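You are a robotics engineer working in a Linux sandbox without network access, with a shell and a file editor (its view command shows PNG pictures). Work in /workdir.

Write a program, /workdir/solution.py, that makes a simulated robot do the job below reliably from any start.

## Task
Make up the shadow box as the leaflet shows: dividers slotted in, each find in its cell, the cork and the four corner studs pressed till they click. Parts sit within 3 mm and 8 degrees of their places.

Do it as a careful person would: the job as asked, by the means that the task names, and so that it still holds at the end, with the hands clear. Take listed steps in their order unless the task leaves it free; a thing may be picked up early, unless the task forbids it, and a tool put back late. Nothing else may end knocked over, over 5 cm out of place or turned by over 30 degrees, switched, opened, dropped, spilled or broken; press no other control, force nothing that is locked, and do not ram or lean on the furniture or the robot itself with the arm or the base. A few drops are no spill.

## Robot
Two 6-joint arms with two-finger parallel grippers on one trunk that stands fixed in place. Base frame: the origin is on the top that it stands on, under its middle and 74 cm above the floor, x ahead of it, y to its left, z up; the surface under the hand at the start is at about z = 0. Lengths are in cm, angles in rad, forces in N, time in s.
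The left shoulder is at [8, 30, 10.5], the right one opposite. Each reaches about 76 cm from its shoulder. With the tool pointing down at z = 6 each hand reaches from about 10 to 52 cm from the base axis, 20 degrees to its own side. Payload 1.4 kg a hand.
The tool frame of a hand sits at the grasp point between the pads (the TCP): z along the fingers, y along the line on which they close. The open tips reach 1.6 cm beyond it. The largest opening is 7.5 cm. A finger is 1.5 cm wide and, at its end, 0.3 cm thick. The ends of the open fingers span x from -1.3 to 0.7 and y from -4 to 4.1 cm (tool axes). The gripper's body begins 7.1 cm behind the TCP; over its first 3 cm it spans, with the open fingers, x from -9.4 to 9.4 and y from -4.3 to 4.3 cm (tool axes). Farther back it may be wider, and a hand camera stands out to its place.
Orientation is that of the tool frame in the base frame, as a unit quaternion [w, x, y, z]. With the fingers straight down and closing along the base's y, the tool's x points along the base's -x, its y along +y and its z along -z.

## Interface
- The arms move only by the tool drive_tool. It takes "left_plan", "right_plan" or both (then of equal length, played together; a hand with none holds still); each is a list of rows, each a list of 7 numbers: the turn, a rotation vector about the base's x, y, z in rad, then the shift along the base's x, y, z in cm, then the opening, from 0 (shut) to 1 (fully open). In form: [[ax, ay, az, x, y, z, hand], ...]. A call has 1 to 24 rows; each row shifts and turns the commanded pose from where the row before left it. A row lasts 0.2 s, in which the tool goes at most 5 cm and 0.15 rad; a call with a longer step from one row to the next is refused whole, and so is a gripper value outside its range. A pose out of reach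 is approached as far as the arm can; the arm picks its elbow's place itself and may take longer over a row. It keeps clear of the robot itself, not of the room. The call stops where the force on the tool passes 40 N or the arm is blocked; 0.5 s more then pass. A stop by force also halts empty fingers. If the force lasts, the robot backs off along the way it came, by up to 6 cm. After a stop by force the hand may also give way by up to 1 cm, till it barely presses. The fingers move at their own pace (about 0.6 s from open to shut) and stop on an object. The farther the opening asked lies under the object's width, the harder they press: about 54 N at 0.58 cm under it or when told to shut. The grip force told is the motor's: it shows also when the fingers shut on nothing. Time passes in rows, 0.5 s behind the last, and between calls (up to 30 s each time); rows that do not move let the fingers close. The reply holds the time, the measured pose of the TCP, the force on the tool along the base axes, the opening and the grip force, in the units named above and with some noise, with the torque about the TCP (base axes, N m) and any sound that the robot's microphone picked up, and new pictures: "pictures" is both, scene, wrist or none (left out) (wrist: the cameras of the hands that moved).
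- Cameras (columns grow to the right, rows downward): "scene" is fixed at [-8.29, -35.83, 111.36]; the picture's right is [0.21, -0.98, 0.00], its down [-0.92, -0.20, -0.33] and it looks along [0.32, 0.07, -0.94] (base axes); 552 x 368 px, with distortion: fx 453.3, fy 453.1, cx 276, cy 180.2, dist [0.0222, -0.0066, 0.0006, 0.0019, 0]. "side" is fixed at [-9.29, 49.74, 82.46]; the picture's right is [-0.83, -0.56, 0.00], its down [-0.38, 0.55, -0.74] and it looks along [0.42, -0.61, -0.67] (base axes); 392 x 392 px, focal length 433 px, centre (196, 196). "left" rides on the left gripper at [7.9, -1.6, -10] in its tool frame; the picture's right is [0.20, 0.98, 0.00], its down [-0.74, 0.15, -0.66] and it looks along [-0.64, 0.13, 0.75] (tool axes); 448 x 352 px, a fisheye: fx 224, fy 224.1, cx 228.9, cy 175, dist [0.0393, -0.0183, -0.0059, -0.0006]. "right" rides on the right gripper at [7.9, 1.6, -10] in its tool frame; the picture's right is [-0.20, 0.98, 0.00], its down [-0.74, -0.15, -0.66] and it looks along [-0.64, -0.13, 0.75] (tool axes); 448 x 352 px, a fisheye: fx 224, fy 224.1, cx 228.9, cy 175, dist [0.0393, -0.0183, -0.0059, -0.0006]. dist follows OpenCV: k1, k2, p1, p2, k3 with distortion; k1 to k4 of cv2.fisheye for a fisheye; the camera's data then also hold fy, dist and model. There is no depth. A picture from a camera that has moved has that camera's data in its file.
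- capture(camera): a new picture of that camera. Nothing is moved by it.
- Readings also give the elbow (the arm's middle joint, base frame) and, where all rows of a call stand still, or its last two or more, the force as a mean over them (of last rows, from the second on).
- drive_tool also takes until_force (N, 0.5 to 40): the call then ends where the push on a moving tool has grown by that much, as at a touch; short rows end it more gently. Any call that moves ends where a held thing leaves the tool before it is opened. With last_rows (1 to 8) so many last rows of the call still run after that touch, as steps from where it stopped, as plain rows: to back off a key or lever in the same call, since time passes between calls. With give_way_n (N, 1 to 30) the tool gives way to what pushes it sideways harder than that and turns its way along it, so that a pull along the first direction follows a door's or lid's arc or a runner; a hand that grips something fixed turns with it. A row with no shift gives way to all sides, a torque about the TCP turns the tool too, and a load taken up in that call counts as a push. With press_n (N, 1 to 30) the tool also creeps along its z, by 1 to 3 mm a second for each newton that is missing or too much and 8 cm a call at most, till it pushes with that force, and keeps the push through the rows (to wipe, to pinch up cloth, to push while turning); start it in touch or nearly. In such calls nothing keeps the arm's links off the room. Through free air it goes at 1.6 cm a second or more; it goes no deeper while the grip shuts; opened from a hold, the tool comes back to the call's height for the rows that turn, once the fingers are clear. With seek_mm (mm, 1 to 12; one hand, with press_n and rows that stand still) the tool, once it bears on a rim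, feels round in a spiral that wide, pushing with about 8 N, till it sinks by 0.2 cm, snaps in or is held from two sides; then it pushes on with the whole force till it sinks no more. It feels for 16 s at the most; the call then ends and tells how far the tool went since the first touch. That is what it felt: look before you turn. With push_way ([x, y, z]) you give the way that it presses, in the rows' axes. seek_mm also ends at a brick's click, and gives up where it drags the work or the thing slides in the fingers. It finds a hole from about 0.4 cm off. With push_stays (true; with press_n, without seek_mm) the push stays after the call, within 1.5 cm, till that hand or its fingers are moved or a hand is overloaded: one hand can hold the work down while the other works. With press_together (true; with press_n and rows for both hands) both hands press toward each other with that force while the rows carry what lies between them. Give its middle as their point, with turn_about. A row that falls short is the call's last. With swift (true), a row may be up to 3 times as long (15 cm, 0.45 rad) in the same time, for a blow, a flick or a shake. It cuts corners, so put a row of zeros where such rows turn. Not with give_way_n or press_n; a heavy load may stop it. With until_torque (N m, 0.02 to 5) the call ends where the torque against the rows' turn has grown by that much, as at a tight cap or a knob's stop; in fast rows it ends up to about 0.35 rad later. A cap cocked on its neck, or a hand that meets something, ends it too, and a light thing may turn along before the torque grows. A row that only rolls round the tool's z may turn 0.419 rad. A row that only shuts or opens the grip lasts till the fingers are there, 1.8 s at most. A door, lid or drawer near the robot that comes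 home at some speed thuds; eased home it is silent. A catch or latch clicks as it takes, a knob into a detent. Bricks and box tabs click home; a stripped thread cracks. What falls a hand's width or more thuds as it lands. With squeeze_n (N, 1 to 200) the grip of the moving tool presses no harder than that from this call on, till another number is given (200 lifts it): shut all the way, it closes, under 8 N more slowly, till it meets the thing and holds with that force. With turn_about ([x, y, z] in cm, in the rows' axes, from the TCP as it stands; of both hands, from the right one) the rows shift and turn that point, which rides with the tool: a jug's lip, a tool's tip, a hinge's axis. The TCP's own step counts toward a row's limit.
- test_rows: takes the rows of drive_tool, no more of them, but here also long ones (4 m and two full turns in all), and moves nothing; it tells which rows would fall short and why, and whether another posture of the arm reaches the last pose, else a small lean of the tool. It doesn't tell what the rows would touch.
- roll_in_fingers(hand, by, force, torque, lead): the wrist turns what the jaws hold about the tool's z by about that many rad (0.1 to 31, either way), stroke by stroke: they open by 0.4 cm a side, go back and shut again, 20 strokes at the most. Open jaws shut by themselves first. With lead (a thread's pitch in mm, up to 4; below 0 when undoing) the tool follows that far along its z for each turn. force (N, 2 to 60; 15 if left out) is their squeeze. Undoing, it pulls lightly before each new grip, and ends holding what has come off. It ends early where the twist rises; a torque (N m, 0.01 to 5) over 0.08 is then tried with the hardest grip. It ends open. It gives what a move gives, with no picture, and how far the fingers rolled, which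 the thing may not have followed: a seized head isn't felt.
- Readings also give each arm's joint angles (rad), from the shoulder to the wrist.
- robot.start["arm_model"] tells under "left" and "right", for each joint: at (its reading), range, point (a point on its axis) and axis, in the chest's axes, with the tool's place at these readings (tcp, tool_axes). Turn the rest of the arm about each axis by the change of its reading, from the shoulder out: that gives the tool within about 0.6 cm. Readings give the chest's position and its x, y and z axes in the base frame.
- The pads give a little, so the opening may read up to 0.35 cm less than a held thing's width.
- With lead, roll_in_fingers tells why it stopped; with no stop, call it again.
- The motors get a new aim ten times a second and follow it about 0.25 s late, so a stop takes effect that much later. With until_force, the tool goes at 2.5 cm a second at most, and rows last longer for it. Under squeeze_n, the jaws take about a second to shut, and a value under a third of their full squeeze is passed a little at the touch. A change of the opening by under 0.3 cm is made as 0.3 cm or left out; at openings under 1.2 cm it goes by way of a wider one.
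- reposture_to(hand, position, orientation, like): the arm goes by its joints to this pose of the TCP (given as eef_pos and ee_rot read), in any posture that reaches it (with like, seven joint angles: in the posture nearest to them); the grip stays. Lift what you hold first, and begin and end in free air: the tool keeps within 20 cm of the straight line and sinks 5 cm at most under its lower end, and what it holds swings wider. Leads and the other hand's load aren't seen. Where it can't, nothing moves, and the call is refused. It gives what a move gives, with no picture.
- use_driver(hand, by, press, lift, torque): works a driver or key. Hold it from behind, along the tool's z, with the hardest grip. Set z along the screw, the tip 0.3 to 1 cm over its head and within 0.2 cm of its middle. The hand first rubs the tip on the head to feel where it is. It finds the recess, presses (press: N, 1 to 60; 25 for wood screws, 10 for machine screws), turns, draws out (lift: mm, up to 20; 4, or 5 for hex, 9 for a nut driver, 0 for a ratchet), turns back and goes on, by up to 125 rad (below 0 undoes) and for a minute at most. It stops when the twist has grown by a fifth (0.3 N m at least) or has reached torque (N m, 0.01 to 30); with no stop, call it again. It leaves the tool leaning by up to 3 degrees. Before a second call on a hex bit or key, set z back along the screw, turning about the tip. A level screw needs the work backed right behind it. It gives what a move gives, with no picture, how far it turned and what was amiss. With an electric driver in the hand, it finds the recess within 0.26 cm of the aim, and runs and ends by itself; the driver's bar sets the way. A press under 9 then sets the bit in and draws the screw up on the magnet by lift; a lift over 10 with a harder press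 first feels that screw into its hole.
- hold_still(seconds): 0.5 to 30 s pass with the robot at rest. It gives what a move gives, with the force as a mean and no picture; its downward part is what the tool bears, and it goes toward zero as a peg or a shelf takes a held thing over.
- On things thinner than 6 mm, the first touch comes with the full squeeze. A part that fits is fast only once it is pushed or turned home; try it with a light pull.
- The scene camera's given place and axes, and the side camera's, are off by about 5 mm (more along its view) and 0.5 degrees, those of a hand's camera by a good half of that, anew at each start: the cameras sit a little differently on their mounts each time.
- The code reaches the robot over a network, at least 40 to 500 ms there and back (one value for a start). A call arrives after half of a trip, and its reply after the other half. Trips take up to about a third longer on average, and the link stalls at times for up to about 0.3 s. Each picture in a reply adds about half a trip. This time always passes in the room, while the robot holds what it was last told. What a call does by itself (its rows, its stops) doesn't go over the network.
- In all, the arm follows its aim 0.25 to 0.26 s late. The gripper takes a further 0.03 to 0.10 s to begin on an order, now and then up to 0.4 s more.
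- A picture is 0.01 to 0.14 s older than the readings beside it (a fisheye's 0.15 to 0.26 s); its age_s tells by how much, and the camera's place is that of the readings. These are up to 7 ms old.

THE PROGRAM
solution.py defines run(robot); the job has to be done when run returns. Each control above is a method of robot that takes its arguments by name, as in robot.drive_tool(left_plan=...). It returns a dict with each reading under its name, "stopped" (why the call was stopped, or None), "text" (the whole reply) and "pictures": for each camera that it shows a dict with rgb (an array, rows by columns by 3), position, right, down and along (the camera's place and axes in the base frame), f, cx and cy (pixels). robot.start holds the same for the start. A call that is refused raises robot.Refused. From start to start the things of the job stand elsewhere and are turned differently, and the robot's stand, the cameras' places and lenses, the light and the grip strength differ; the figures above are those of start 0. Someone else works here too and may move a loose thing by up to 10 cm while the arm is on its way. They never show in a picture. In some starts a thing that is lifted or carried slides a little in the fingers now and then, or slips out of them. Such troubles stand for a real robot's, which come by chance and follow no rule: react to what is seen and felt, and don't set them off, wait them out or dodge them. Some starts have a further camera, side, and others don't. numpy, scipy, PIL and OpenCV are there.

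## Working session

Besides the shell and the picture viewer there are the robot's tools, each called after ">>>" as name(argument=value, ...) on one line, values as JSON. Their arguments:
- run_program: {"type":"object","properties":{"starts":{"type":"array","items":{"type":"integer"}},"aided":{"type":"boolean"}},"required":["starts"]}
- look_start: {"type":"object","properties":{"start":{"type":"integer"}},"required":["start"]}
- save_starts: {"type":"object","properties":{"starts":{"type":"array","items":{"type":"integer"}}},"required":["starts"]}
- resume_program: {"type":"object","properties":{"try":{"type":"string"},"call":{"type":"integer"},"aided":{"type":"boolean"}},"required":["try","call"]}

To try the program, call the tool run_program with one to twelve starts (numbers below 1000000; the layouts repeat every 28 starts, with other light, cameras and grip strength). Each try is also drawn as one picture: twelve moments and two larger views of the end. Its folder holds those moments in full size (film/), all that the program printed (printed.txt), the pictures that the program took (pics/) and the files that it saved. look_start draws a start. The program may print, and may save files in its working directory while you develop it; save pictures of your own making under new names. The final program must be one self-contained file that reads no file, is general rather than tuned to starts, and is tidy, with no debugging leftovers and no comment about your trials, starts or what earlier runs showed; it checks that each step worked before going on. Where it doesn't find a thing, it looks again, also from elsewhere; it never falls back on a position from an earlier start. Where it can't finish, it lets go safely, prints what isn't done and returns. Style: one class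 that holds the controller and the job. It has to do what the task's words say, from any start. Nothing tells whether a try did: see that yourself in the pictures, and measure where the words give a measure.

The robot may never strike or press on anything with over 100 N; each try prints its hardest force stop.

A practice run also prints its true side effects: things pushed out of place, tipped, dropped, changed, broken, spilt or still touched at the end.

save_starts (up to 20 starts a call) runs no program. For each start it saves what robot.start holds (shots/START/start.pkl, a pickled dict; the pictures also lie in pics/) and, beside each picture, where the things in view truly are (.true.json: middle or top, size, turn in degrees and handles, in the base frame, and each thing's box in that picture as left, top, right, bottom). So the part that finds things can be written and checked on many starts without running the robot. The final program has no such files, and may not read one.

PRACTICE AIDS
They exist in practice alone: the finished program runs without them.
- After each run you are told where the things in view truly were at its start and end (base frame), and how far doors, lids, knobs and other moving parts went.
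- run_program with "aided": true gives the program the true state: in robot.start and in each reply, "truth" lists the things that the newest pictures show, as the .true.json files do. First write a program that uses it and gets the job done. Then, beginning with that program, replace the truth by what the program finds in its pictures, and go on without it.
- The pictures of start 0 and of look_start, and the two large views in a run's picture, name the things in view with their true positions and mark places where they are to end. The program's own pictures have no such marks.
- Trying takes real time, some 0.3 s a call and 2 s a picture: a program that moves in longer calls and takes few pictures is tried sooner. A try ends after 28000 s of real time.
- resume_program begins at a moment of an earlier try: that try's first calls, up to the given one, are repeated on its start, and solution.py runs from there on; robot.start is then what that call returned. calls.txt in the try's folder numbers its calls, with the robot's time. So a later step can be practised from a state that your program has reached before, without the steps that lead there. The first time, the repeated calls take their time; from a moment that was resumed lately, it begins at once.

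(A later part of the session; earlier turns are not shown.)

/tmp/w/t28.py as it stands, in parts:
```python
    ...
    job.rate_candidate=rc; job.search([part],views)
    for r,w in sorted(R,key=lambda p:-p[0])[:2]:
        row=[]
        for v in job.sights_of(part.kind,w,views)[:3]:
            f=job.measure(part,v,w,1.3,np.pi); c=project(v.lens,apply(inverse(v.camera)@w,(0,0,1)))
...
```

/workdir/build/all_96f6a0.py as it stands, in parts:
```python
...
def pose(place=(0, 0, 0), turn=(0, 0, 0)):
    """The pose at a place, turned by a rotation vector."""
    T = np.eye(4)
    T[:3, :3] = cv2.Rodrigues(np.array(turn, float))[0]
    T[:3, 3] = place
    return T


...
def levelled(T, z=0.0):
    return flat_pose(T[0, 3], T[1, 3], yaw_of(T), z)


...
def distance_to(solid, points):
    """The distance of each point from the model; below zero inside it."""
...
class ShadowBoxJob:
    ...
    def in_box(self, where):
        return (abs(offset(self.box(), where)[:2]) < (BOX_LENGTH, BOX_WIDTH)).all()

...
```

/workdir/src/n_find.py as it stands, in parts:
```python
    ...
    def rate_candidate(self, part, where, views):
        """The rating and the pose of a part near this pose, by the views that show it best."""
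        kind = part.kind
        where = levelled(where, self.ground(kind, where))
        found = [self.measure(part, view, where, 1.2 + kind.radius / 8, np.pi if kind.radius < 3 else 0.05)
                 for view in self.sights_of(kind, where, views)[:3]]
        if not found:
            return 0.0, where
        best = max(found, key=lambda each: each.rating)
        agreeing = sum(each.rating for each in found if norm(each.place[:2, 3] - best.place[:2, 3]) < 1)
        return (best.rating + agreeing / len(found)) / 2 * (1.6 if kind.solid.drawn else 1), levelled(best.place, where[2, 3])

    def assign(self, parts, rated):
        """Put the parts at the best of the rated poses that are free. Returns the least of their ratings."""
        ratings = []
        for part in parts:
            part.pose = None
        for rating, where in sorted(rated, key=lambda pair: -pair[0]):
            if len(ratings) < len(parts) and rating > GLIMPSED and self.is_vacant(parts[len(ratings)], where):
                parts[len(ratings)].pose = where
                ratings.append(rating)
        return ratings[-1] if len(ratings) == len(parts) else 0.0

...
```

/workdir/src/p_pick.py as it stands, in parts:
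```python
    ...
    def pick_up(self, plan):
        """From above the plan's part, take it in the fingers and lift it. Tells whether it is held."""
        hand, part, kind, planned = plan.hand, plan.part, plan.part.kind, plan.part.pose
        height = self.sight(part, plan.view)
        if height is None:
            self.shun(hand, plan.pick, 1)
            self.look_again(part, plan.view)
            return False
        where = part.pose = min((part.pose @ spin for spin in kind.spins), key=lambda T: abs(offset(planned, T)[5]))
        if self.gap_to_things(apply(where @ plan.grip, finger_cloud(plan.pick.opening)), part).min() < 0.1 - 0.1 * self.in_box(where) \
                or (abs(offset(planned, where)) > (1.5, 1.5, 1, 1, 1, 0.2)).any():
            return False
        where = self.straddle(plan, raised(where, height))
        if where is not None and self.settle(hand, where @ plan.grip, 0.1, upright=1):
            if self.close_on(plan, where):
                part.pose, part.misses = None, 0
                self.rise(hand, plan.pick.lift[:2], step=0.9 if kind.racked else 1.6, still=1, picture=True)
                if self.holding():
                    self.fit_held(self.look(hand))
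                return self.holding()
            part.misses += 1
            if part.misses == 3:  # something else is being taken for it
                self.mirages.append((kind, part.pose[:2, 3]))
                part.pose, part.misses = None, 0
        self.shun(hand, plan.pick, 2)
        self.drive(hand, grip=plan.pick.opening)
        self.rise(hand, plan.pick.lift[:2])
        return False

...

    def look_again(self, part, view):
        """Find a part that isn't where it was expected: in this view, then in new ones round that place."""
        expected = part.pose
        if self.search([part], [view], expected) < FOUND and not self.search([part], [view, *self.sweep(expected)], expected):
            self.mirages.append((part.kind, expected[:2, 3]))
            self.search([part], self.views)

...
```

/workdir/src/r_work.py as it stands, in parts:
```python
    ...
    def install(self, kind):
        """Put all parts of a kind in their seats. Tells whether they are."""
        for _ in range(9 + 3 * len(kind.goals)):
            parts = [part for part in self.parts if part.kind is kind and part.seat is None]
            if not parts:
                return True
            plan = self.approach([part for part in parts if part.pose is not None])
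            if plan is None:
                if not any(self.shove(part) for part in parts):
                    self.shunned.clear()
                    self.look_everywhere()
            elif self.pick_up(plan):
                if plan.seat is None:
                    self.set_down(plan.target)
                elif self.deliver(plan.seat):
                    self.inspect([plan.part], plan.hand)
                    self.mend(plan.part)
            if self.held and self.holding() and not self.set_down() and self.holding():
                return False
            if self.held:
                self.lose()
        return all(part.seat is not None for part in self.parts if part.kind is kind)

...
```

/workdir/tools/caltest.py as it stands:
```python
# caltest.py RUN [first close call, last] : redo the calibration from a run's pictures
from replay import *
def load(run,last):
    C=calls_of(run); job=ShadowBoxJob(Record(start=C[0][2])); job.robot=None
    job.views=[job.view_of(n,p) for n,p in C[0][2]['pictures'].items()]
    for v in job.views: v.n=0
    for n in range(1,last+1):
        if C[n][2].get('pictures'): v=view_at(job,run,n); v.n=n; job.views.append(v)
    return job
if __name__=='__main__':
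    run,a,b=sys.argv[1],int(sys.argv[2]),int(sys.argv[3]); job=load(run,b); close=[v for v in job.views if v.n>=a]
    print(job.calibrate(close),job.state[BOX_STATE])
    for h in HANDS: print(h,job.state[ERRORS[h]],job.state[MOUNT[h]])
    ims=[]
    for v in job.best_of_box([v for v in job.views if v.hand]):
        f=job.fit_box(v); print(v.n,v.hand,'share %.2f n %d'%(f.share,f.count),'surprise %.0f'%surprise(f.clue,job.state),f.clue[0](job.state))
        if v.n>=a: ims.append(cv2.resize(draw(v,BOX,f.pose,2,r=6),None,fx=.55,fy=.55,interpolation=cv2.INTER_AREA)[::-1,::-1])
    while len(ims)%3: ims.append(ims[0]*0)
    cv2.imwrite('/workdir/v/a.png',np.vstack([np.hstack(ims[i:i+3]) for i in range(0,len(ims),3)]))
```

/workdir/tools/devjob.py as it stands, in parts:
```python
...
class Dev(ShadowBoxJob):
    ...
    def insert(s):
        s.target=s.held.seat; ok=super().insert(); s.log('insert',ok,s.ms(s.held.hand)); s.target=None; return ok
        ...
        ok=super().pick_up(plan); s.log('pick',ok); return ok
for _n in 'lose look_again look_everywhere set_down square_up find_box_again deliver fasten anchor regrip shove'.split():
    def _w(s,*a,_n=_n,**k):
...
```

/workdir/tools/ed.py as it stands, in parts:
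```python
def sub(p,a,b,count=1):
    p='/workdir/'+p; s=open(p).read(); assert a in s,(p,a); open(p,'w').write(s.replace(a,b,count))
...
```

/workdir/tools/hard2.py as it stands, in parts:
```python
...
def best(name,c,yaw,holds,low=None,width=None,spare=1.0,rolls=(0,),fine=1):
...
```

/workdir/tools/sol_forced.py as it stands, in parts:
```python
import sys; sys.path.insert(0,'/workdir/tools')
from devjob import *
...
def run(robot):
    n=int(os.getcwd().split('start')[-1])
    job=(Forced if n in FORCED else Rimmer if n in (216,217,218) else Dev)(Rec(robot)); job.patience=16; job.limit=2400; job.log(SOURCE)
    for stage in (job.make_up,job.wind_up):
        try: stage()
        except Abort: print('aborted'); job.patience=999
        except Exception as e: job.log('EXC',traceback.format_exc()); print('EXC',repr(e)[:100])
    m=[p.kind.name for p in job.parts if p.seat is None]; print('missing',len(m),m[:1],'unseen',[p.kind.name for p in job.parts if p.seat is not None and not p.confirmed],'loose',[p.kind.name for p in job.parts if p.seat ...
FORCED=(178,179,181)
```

View /workdir/v/a.png

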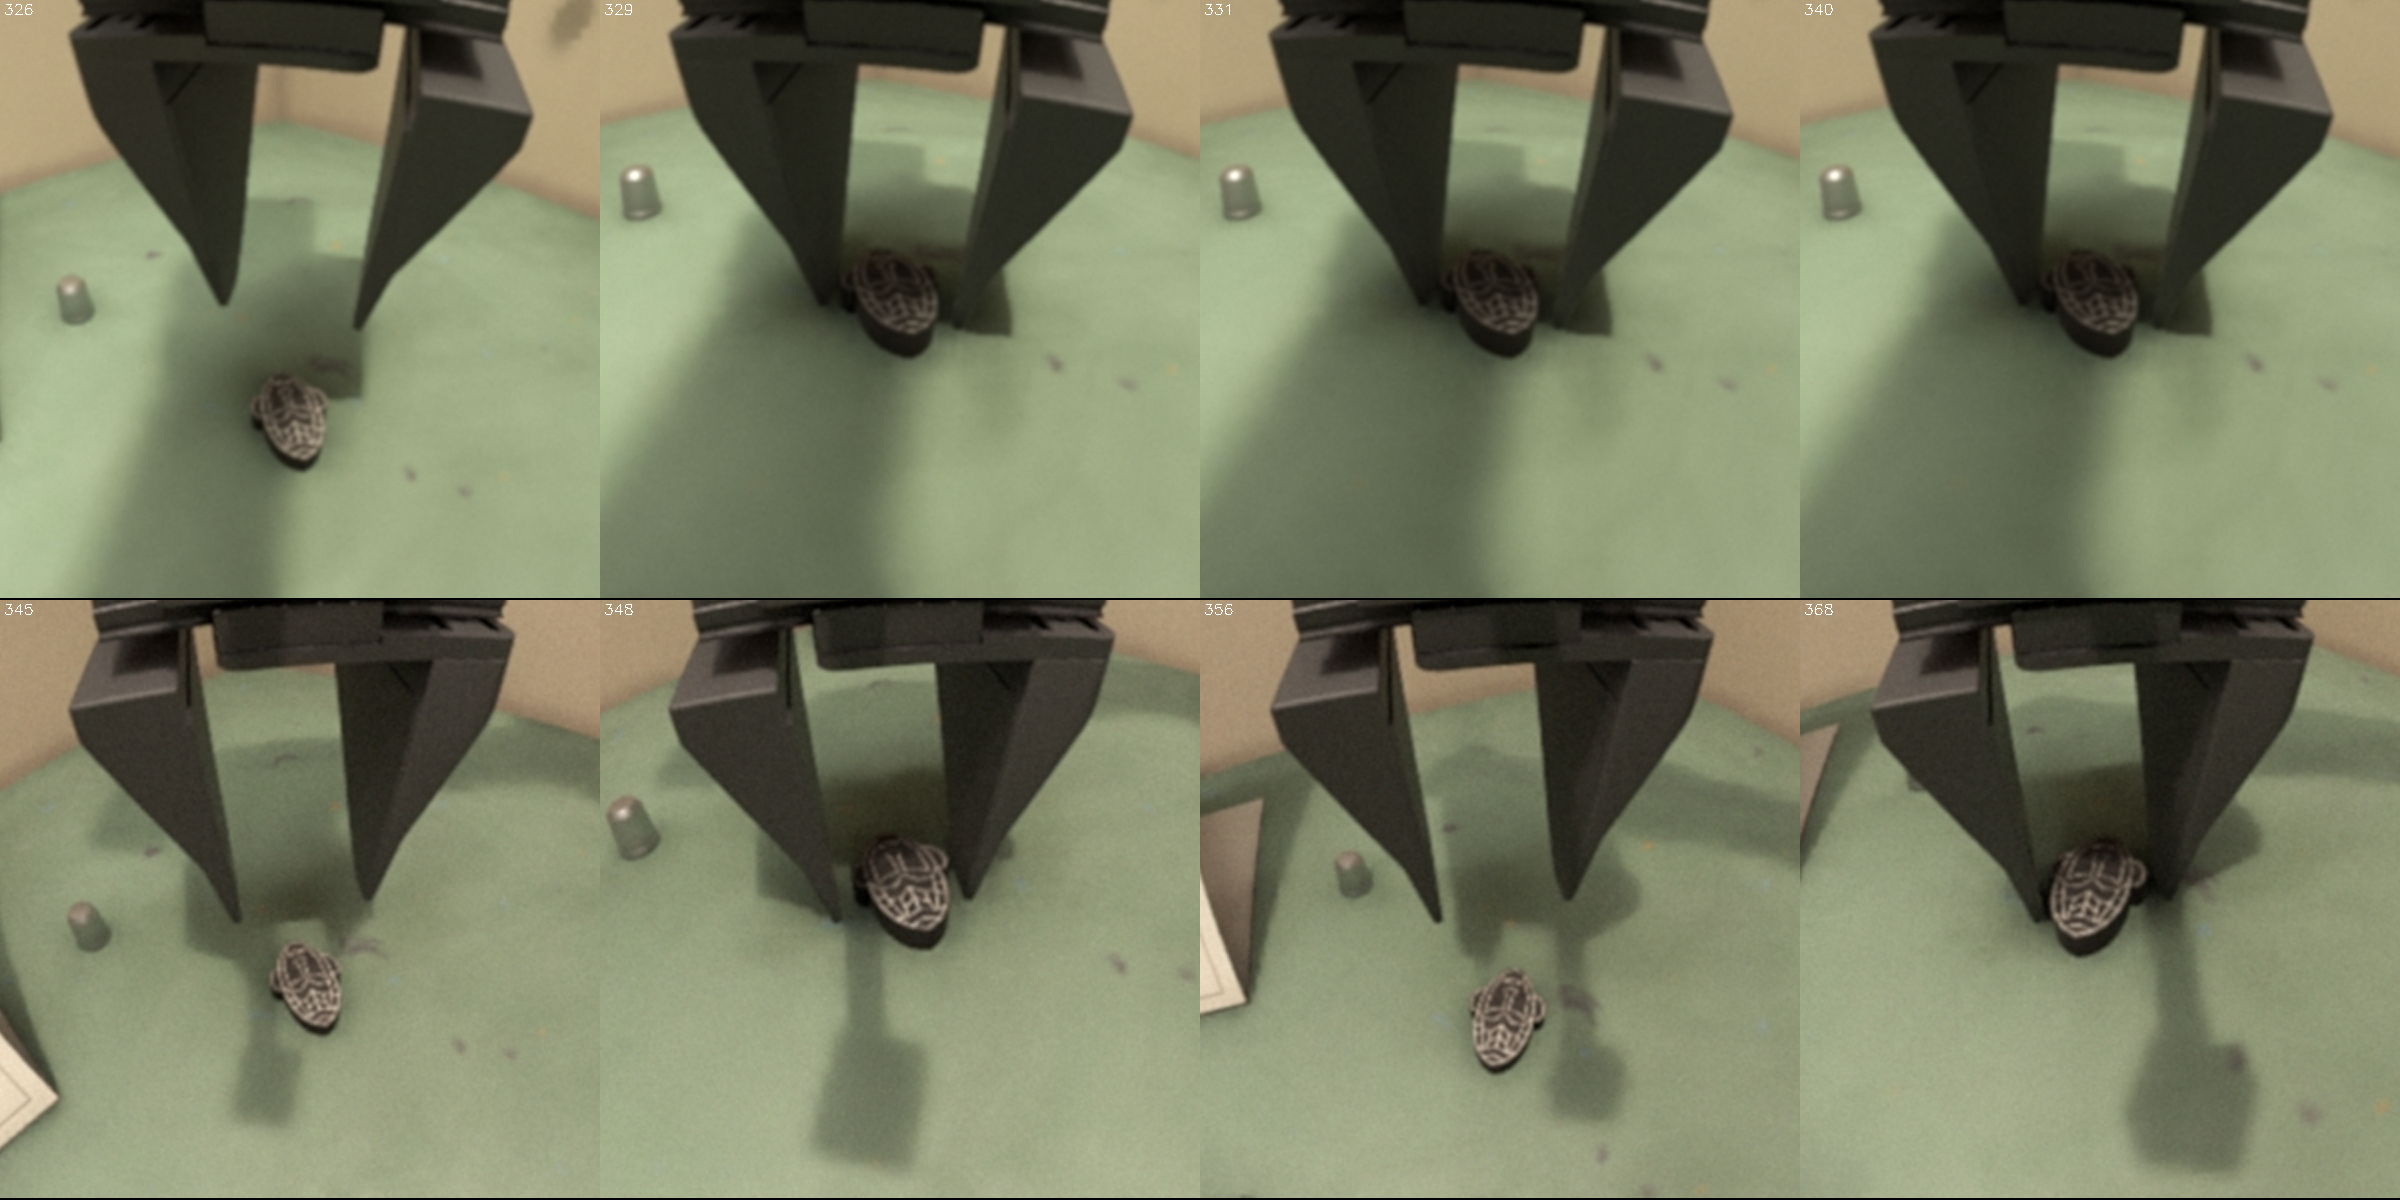

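```bash
cd /workdir; sed -i 's/        for v in job.sights_of(part.kind,w,views)\[:3\]:/        for v in (job.sights_of(part.kind,w,views) or views)[:3]:/; s/for r,w in sorted(R,key=lambda p:-p\[0\])\[:2\]:/for r,w in sorted(R,key=lambda p:-p[0])[:2]:/' /tmp/w/t28.py; python /tmp/w/t28.py && echo ok
```

```text
035_start227 0.59 [-1.1 -5.5]
035_start227 0.56 [50.8 -6.1]
034_start207 0.67 [  1.9 -40.5]
034_start207 0.67 [ 15.5 -37.5]
ok
```

View /workdir/v/a.png

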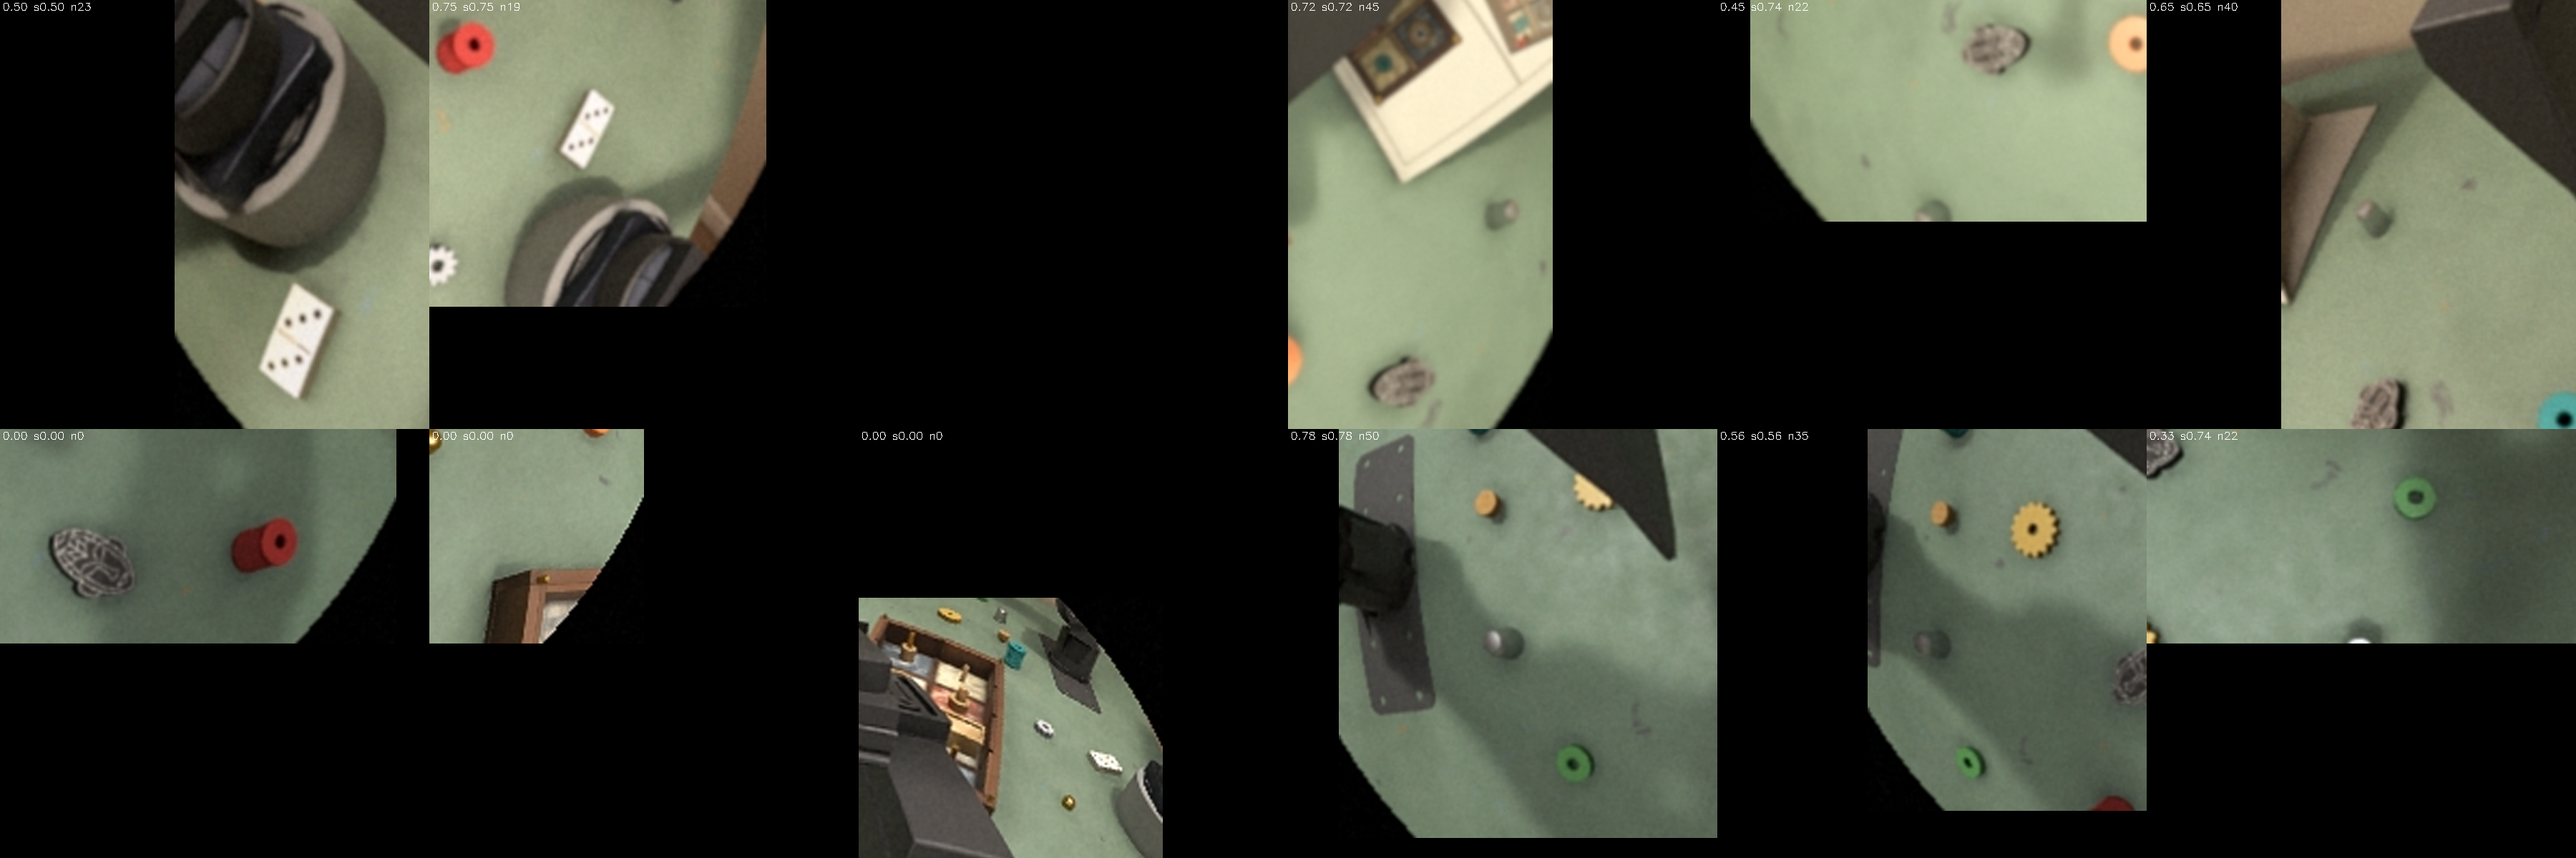

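```bash
cd /workdir; python - <<'E'
import sys; sys.path.insert(0,'/workdir/tools')
from ed import *
sub('src/n_find.py',"""        return (best.rating + agreeing / len(found)) / 2 * (1.6 if kind.solid.drawn else 1), levelled(best.place, where[2, 3])
""","""        rating = (best.rating + agreeing / len(found)) / 2 * (1.6 if kind.solid.drawn else 1)
        by_feet = distance_to(FEET, best.place[None, :3, 3])[0] < 2  # their grey corners resemble some parts
        return rating * (0.65 if by_feet else 1), levelled(best.place, where[2, 3])
""")
sub('src/p_pick.py',"""            part.misses += 1
            if part.misses == 3:  # something else is being taken for it
                self.mirages.append((kind, part.pose[:2, 3]))
                part.pose, part.misses = None, 0
""","""            self.mistrust(part)
""")
sub('src/p_pick.py',"""    def look_again(self""",'''    def mistrust(self, part):
        """Note that a part couldn't be taken where it was seen. The third time, hold that to be something else."""
        part.misses += 1
        if part.misses >= 3 and part.pose is not None and not self.in_box(part.pose):
            self.mirages.append((part.kind, part.pose[:2, 3]))
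            part.pose, part.misses = None, 0

    def look_again(self''')
sub('src/r_work.py',"""                    self.shunned.clear()
""","""                    for part in parts:
                        self.mistrust(part)
                    self.shunned.clear()
""")
sub('tools/devjob.py',"regrip shove'","regrip shove mistrust'")
s=open('/workdir/tools/sol_forced.py').read().replace('in (216,217,218)','in (216,218)').replace('FORCED=(178,179,181)','FORCED=()')
open('/workdir/tools/sol_forced.py','w').write(s)
E
python tools/stocktest.py 035_start227 034_start207 034_start208 034_start206 | cut -c1-200; grep -n "short divider\|LOOK" runs/034_start208/log.txt | cut -c1-130 | head -20; cp tools/sol_forced.py solution.py
```

```text
035_start227 cpu 43 | thimble  0.56,0.38
034_start207 cpu 32
034_start208 cpu 29 | short divider off 8 at 22,15 0.76,0.73,0.72 | small bead off 4 at 42,-61 0.87,0.00
034_start206 cpu 39 | bottle  0.61,0.55 | teal spool  0.57,0.26
26:#69 t164 PLAN short divider right lean 10 hold -2.2 cost 1.2 w0.4/2.4 lead 0 gap 15.6 from [31 8] to [32 -16] 
27:#71 t169  measure short divider 0.85 [-0.19 -0.72 0.24 -0.00]
47:#90 t197 SEATED short divider rating 0.88 share 0.88 n 36 [-0.00 0.02 -0.00] [-16 -3 -1]
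48:#90 t197 PLAN short divider left lean 10 hold -2.2 cost 1.5 w0.4/2.4 lead 0 gap 12.5 from [27 7] to [20 -15] 
49:#95 t208  measure short divider 0.84 [0.13 0.08 -0.24 -0.02]
69:#114 t237 SEATED short divider rating 0.82 share 0.82 n 42 [-0.31 -0.13 0.03] [-50 46 -5]
70:#114 t237 PLAN short divider right lean 10 hold -2.2 cost 1.7 w0.4/2.4 lead 0 gap 6.2 from [22 15] to [26 -16] 
71:#119 t249  measure short divider 0.21 [-1.70 0.87 -0.01 -0.01]
72:#119 t249 LOOK_AGAIN
75:#119 t249 PLAN short divider right lean 10 hold -2.2 cost 1.9 w0.4/2.4 lead 0 gap 14.6 from [36 8] to [26 -16] 
76:#121 t252  measure short divider 0.84 [-0.32 0.01 0.07 0.01]
97:#143 t287 SEATED short divider rating 0.96 share 0.96 n 24 [0.00 0.04 -0.00] [-3 -1 -3]
292:#298 t554 LOOK_AGAIN
509:#491 t900 UNSEEN short divider rating 0.00 share 0.00 n 0 [0.00 0.00 0.00] [0 0 0]
510:#491 t900 SEATED short divider rating 0.90 share 0.90 n 36 [0.00 0.02 -0.00] [2 -3 1]
511:#491 t900 SEATED short divider rating 0.89 share 0.89 n 36 [-0.00 0.04 -0.00] [-8 -3 0]
525:#493 t905 SEATED short divider rating 0.90 share 0.90 n 43 [0.00 -0.06 -0.00] [5 2 -1]
```

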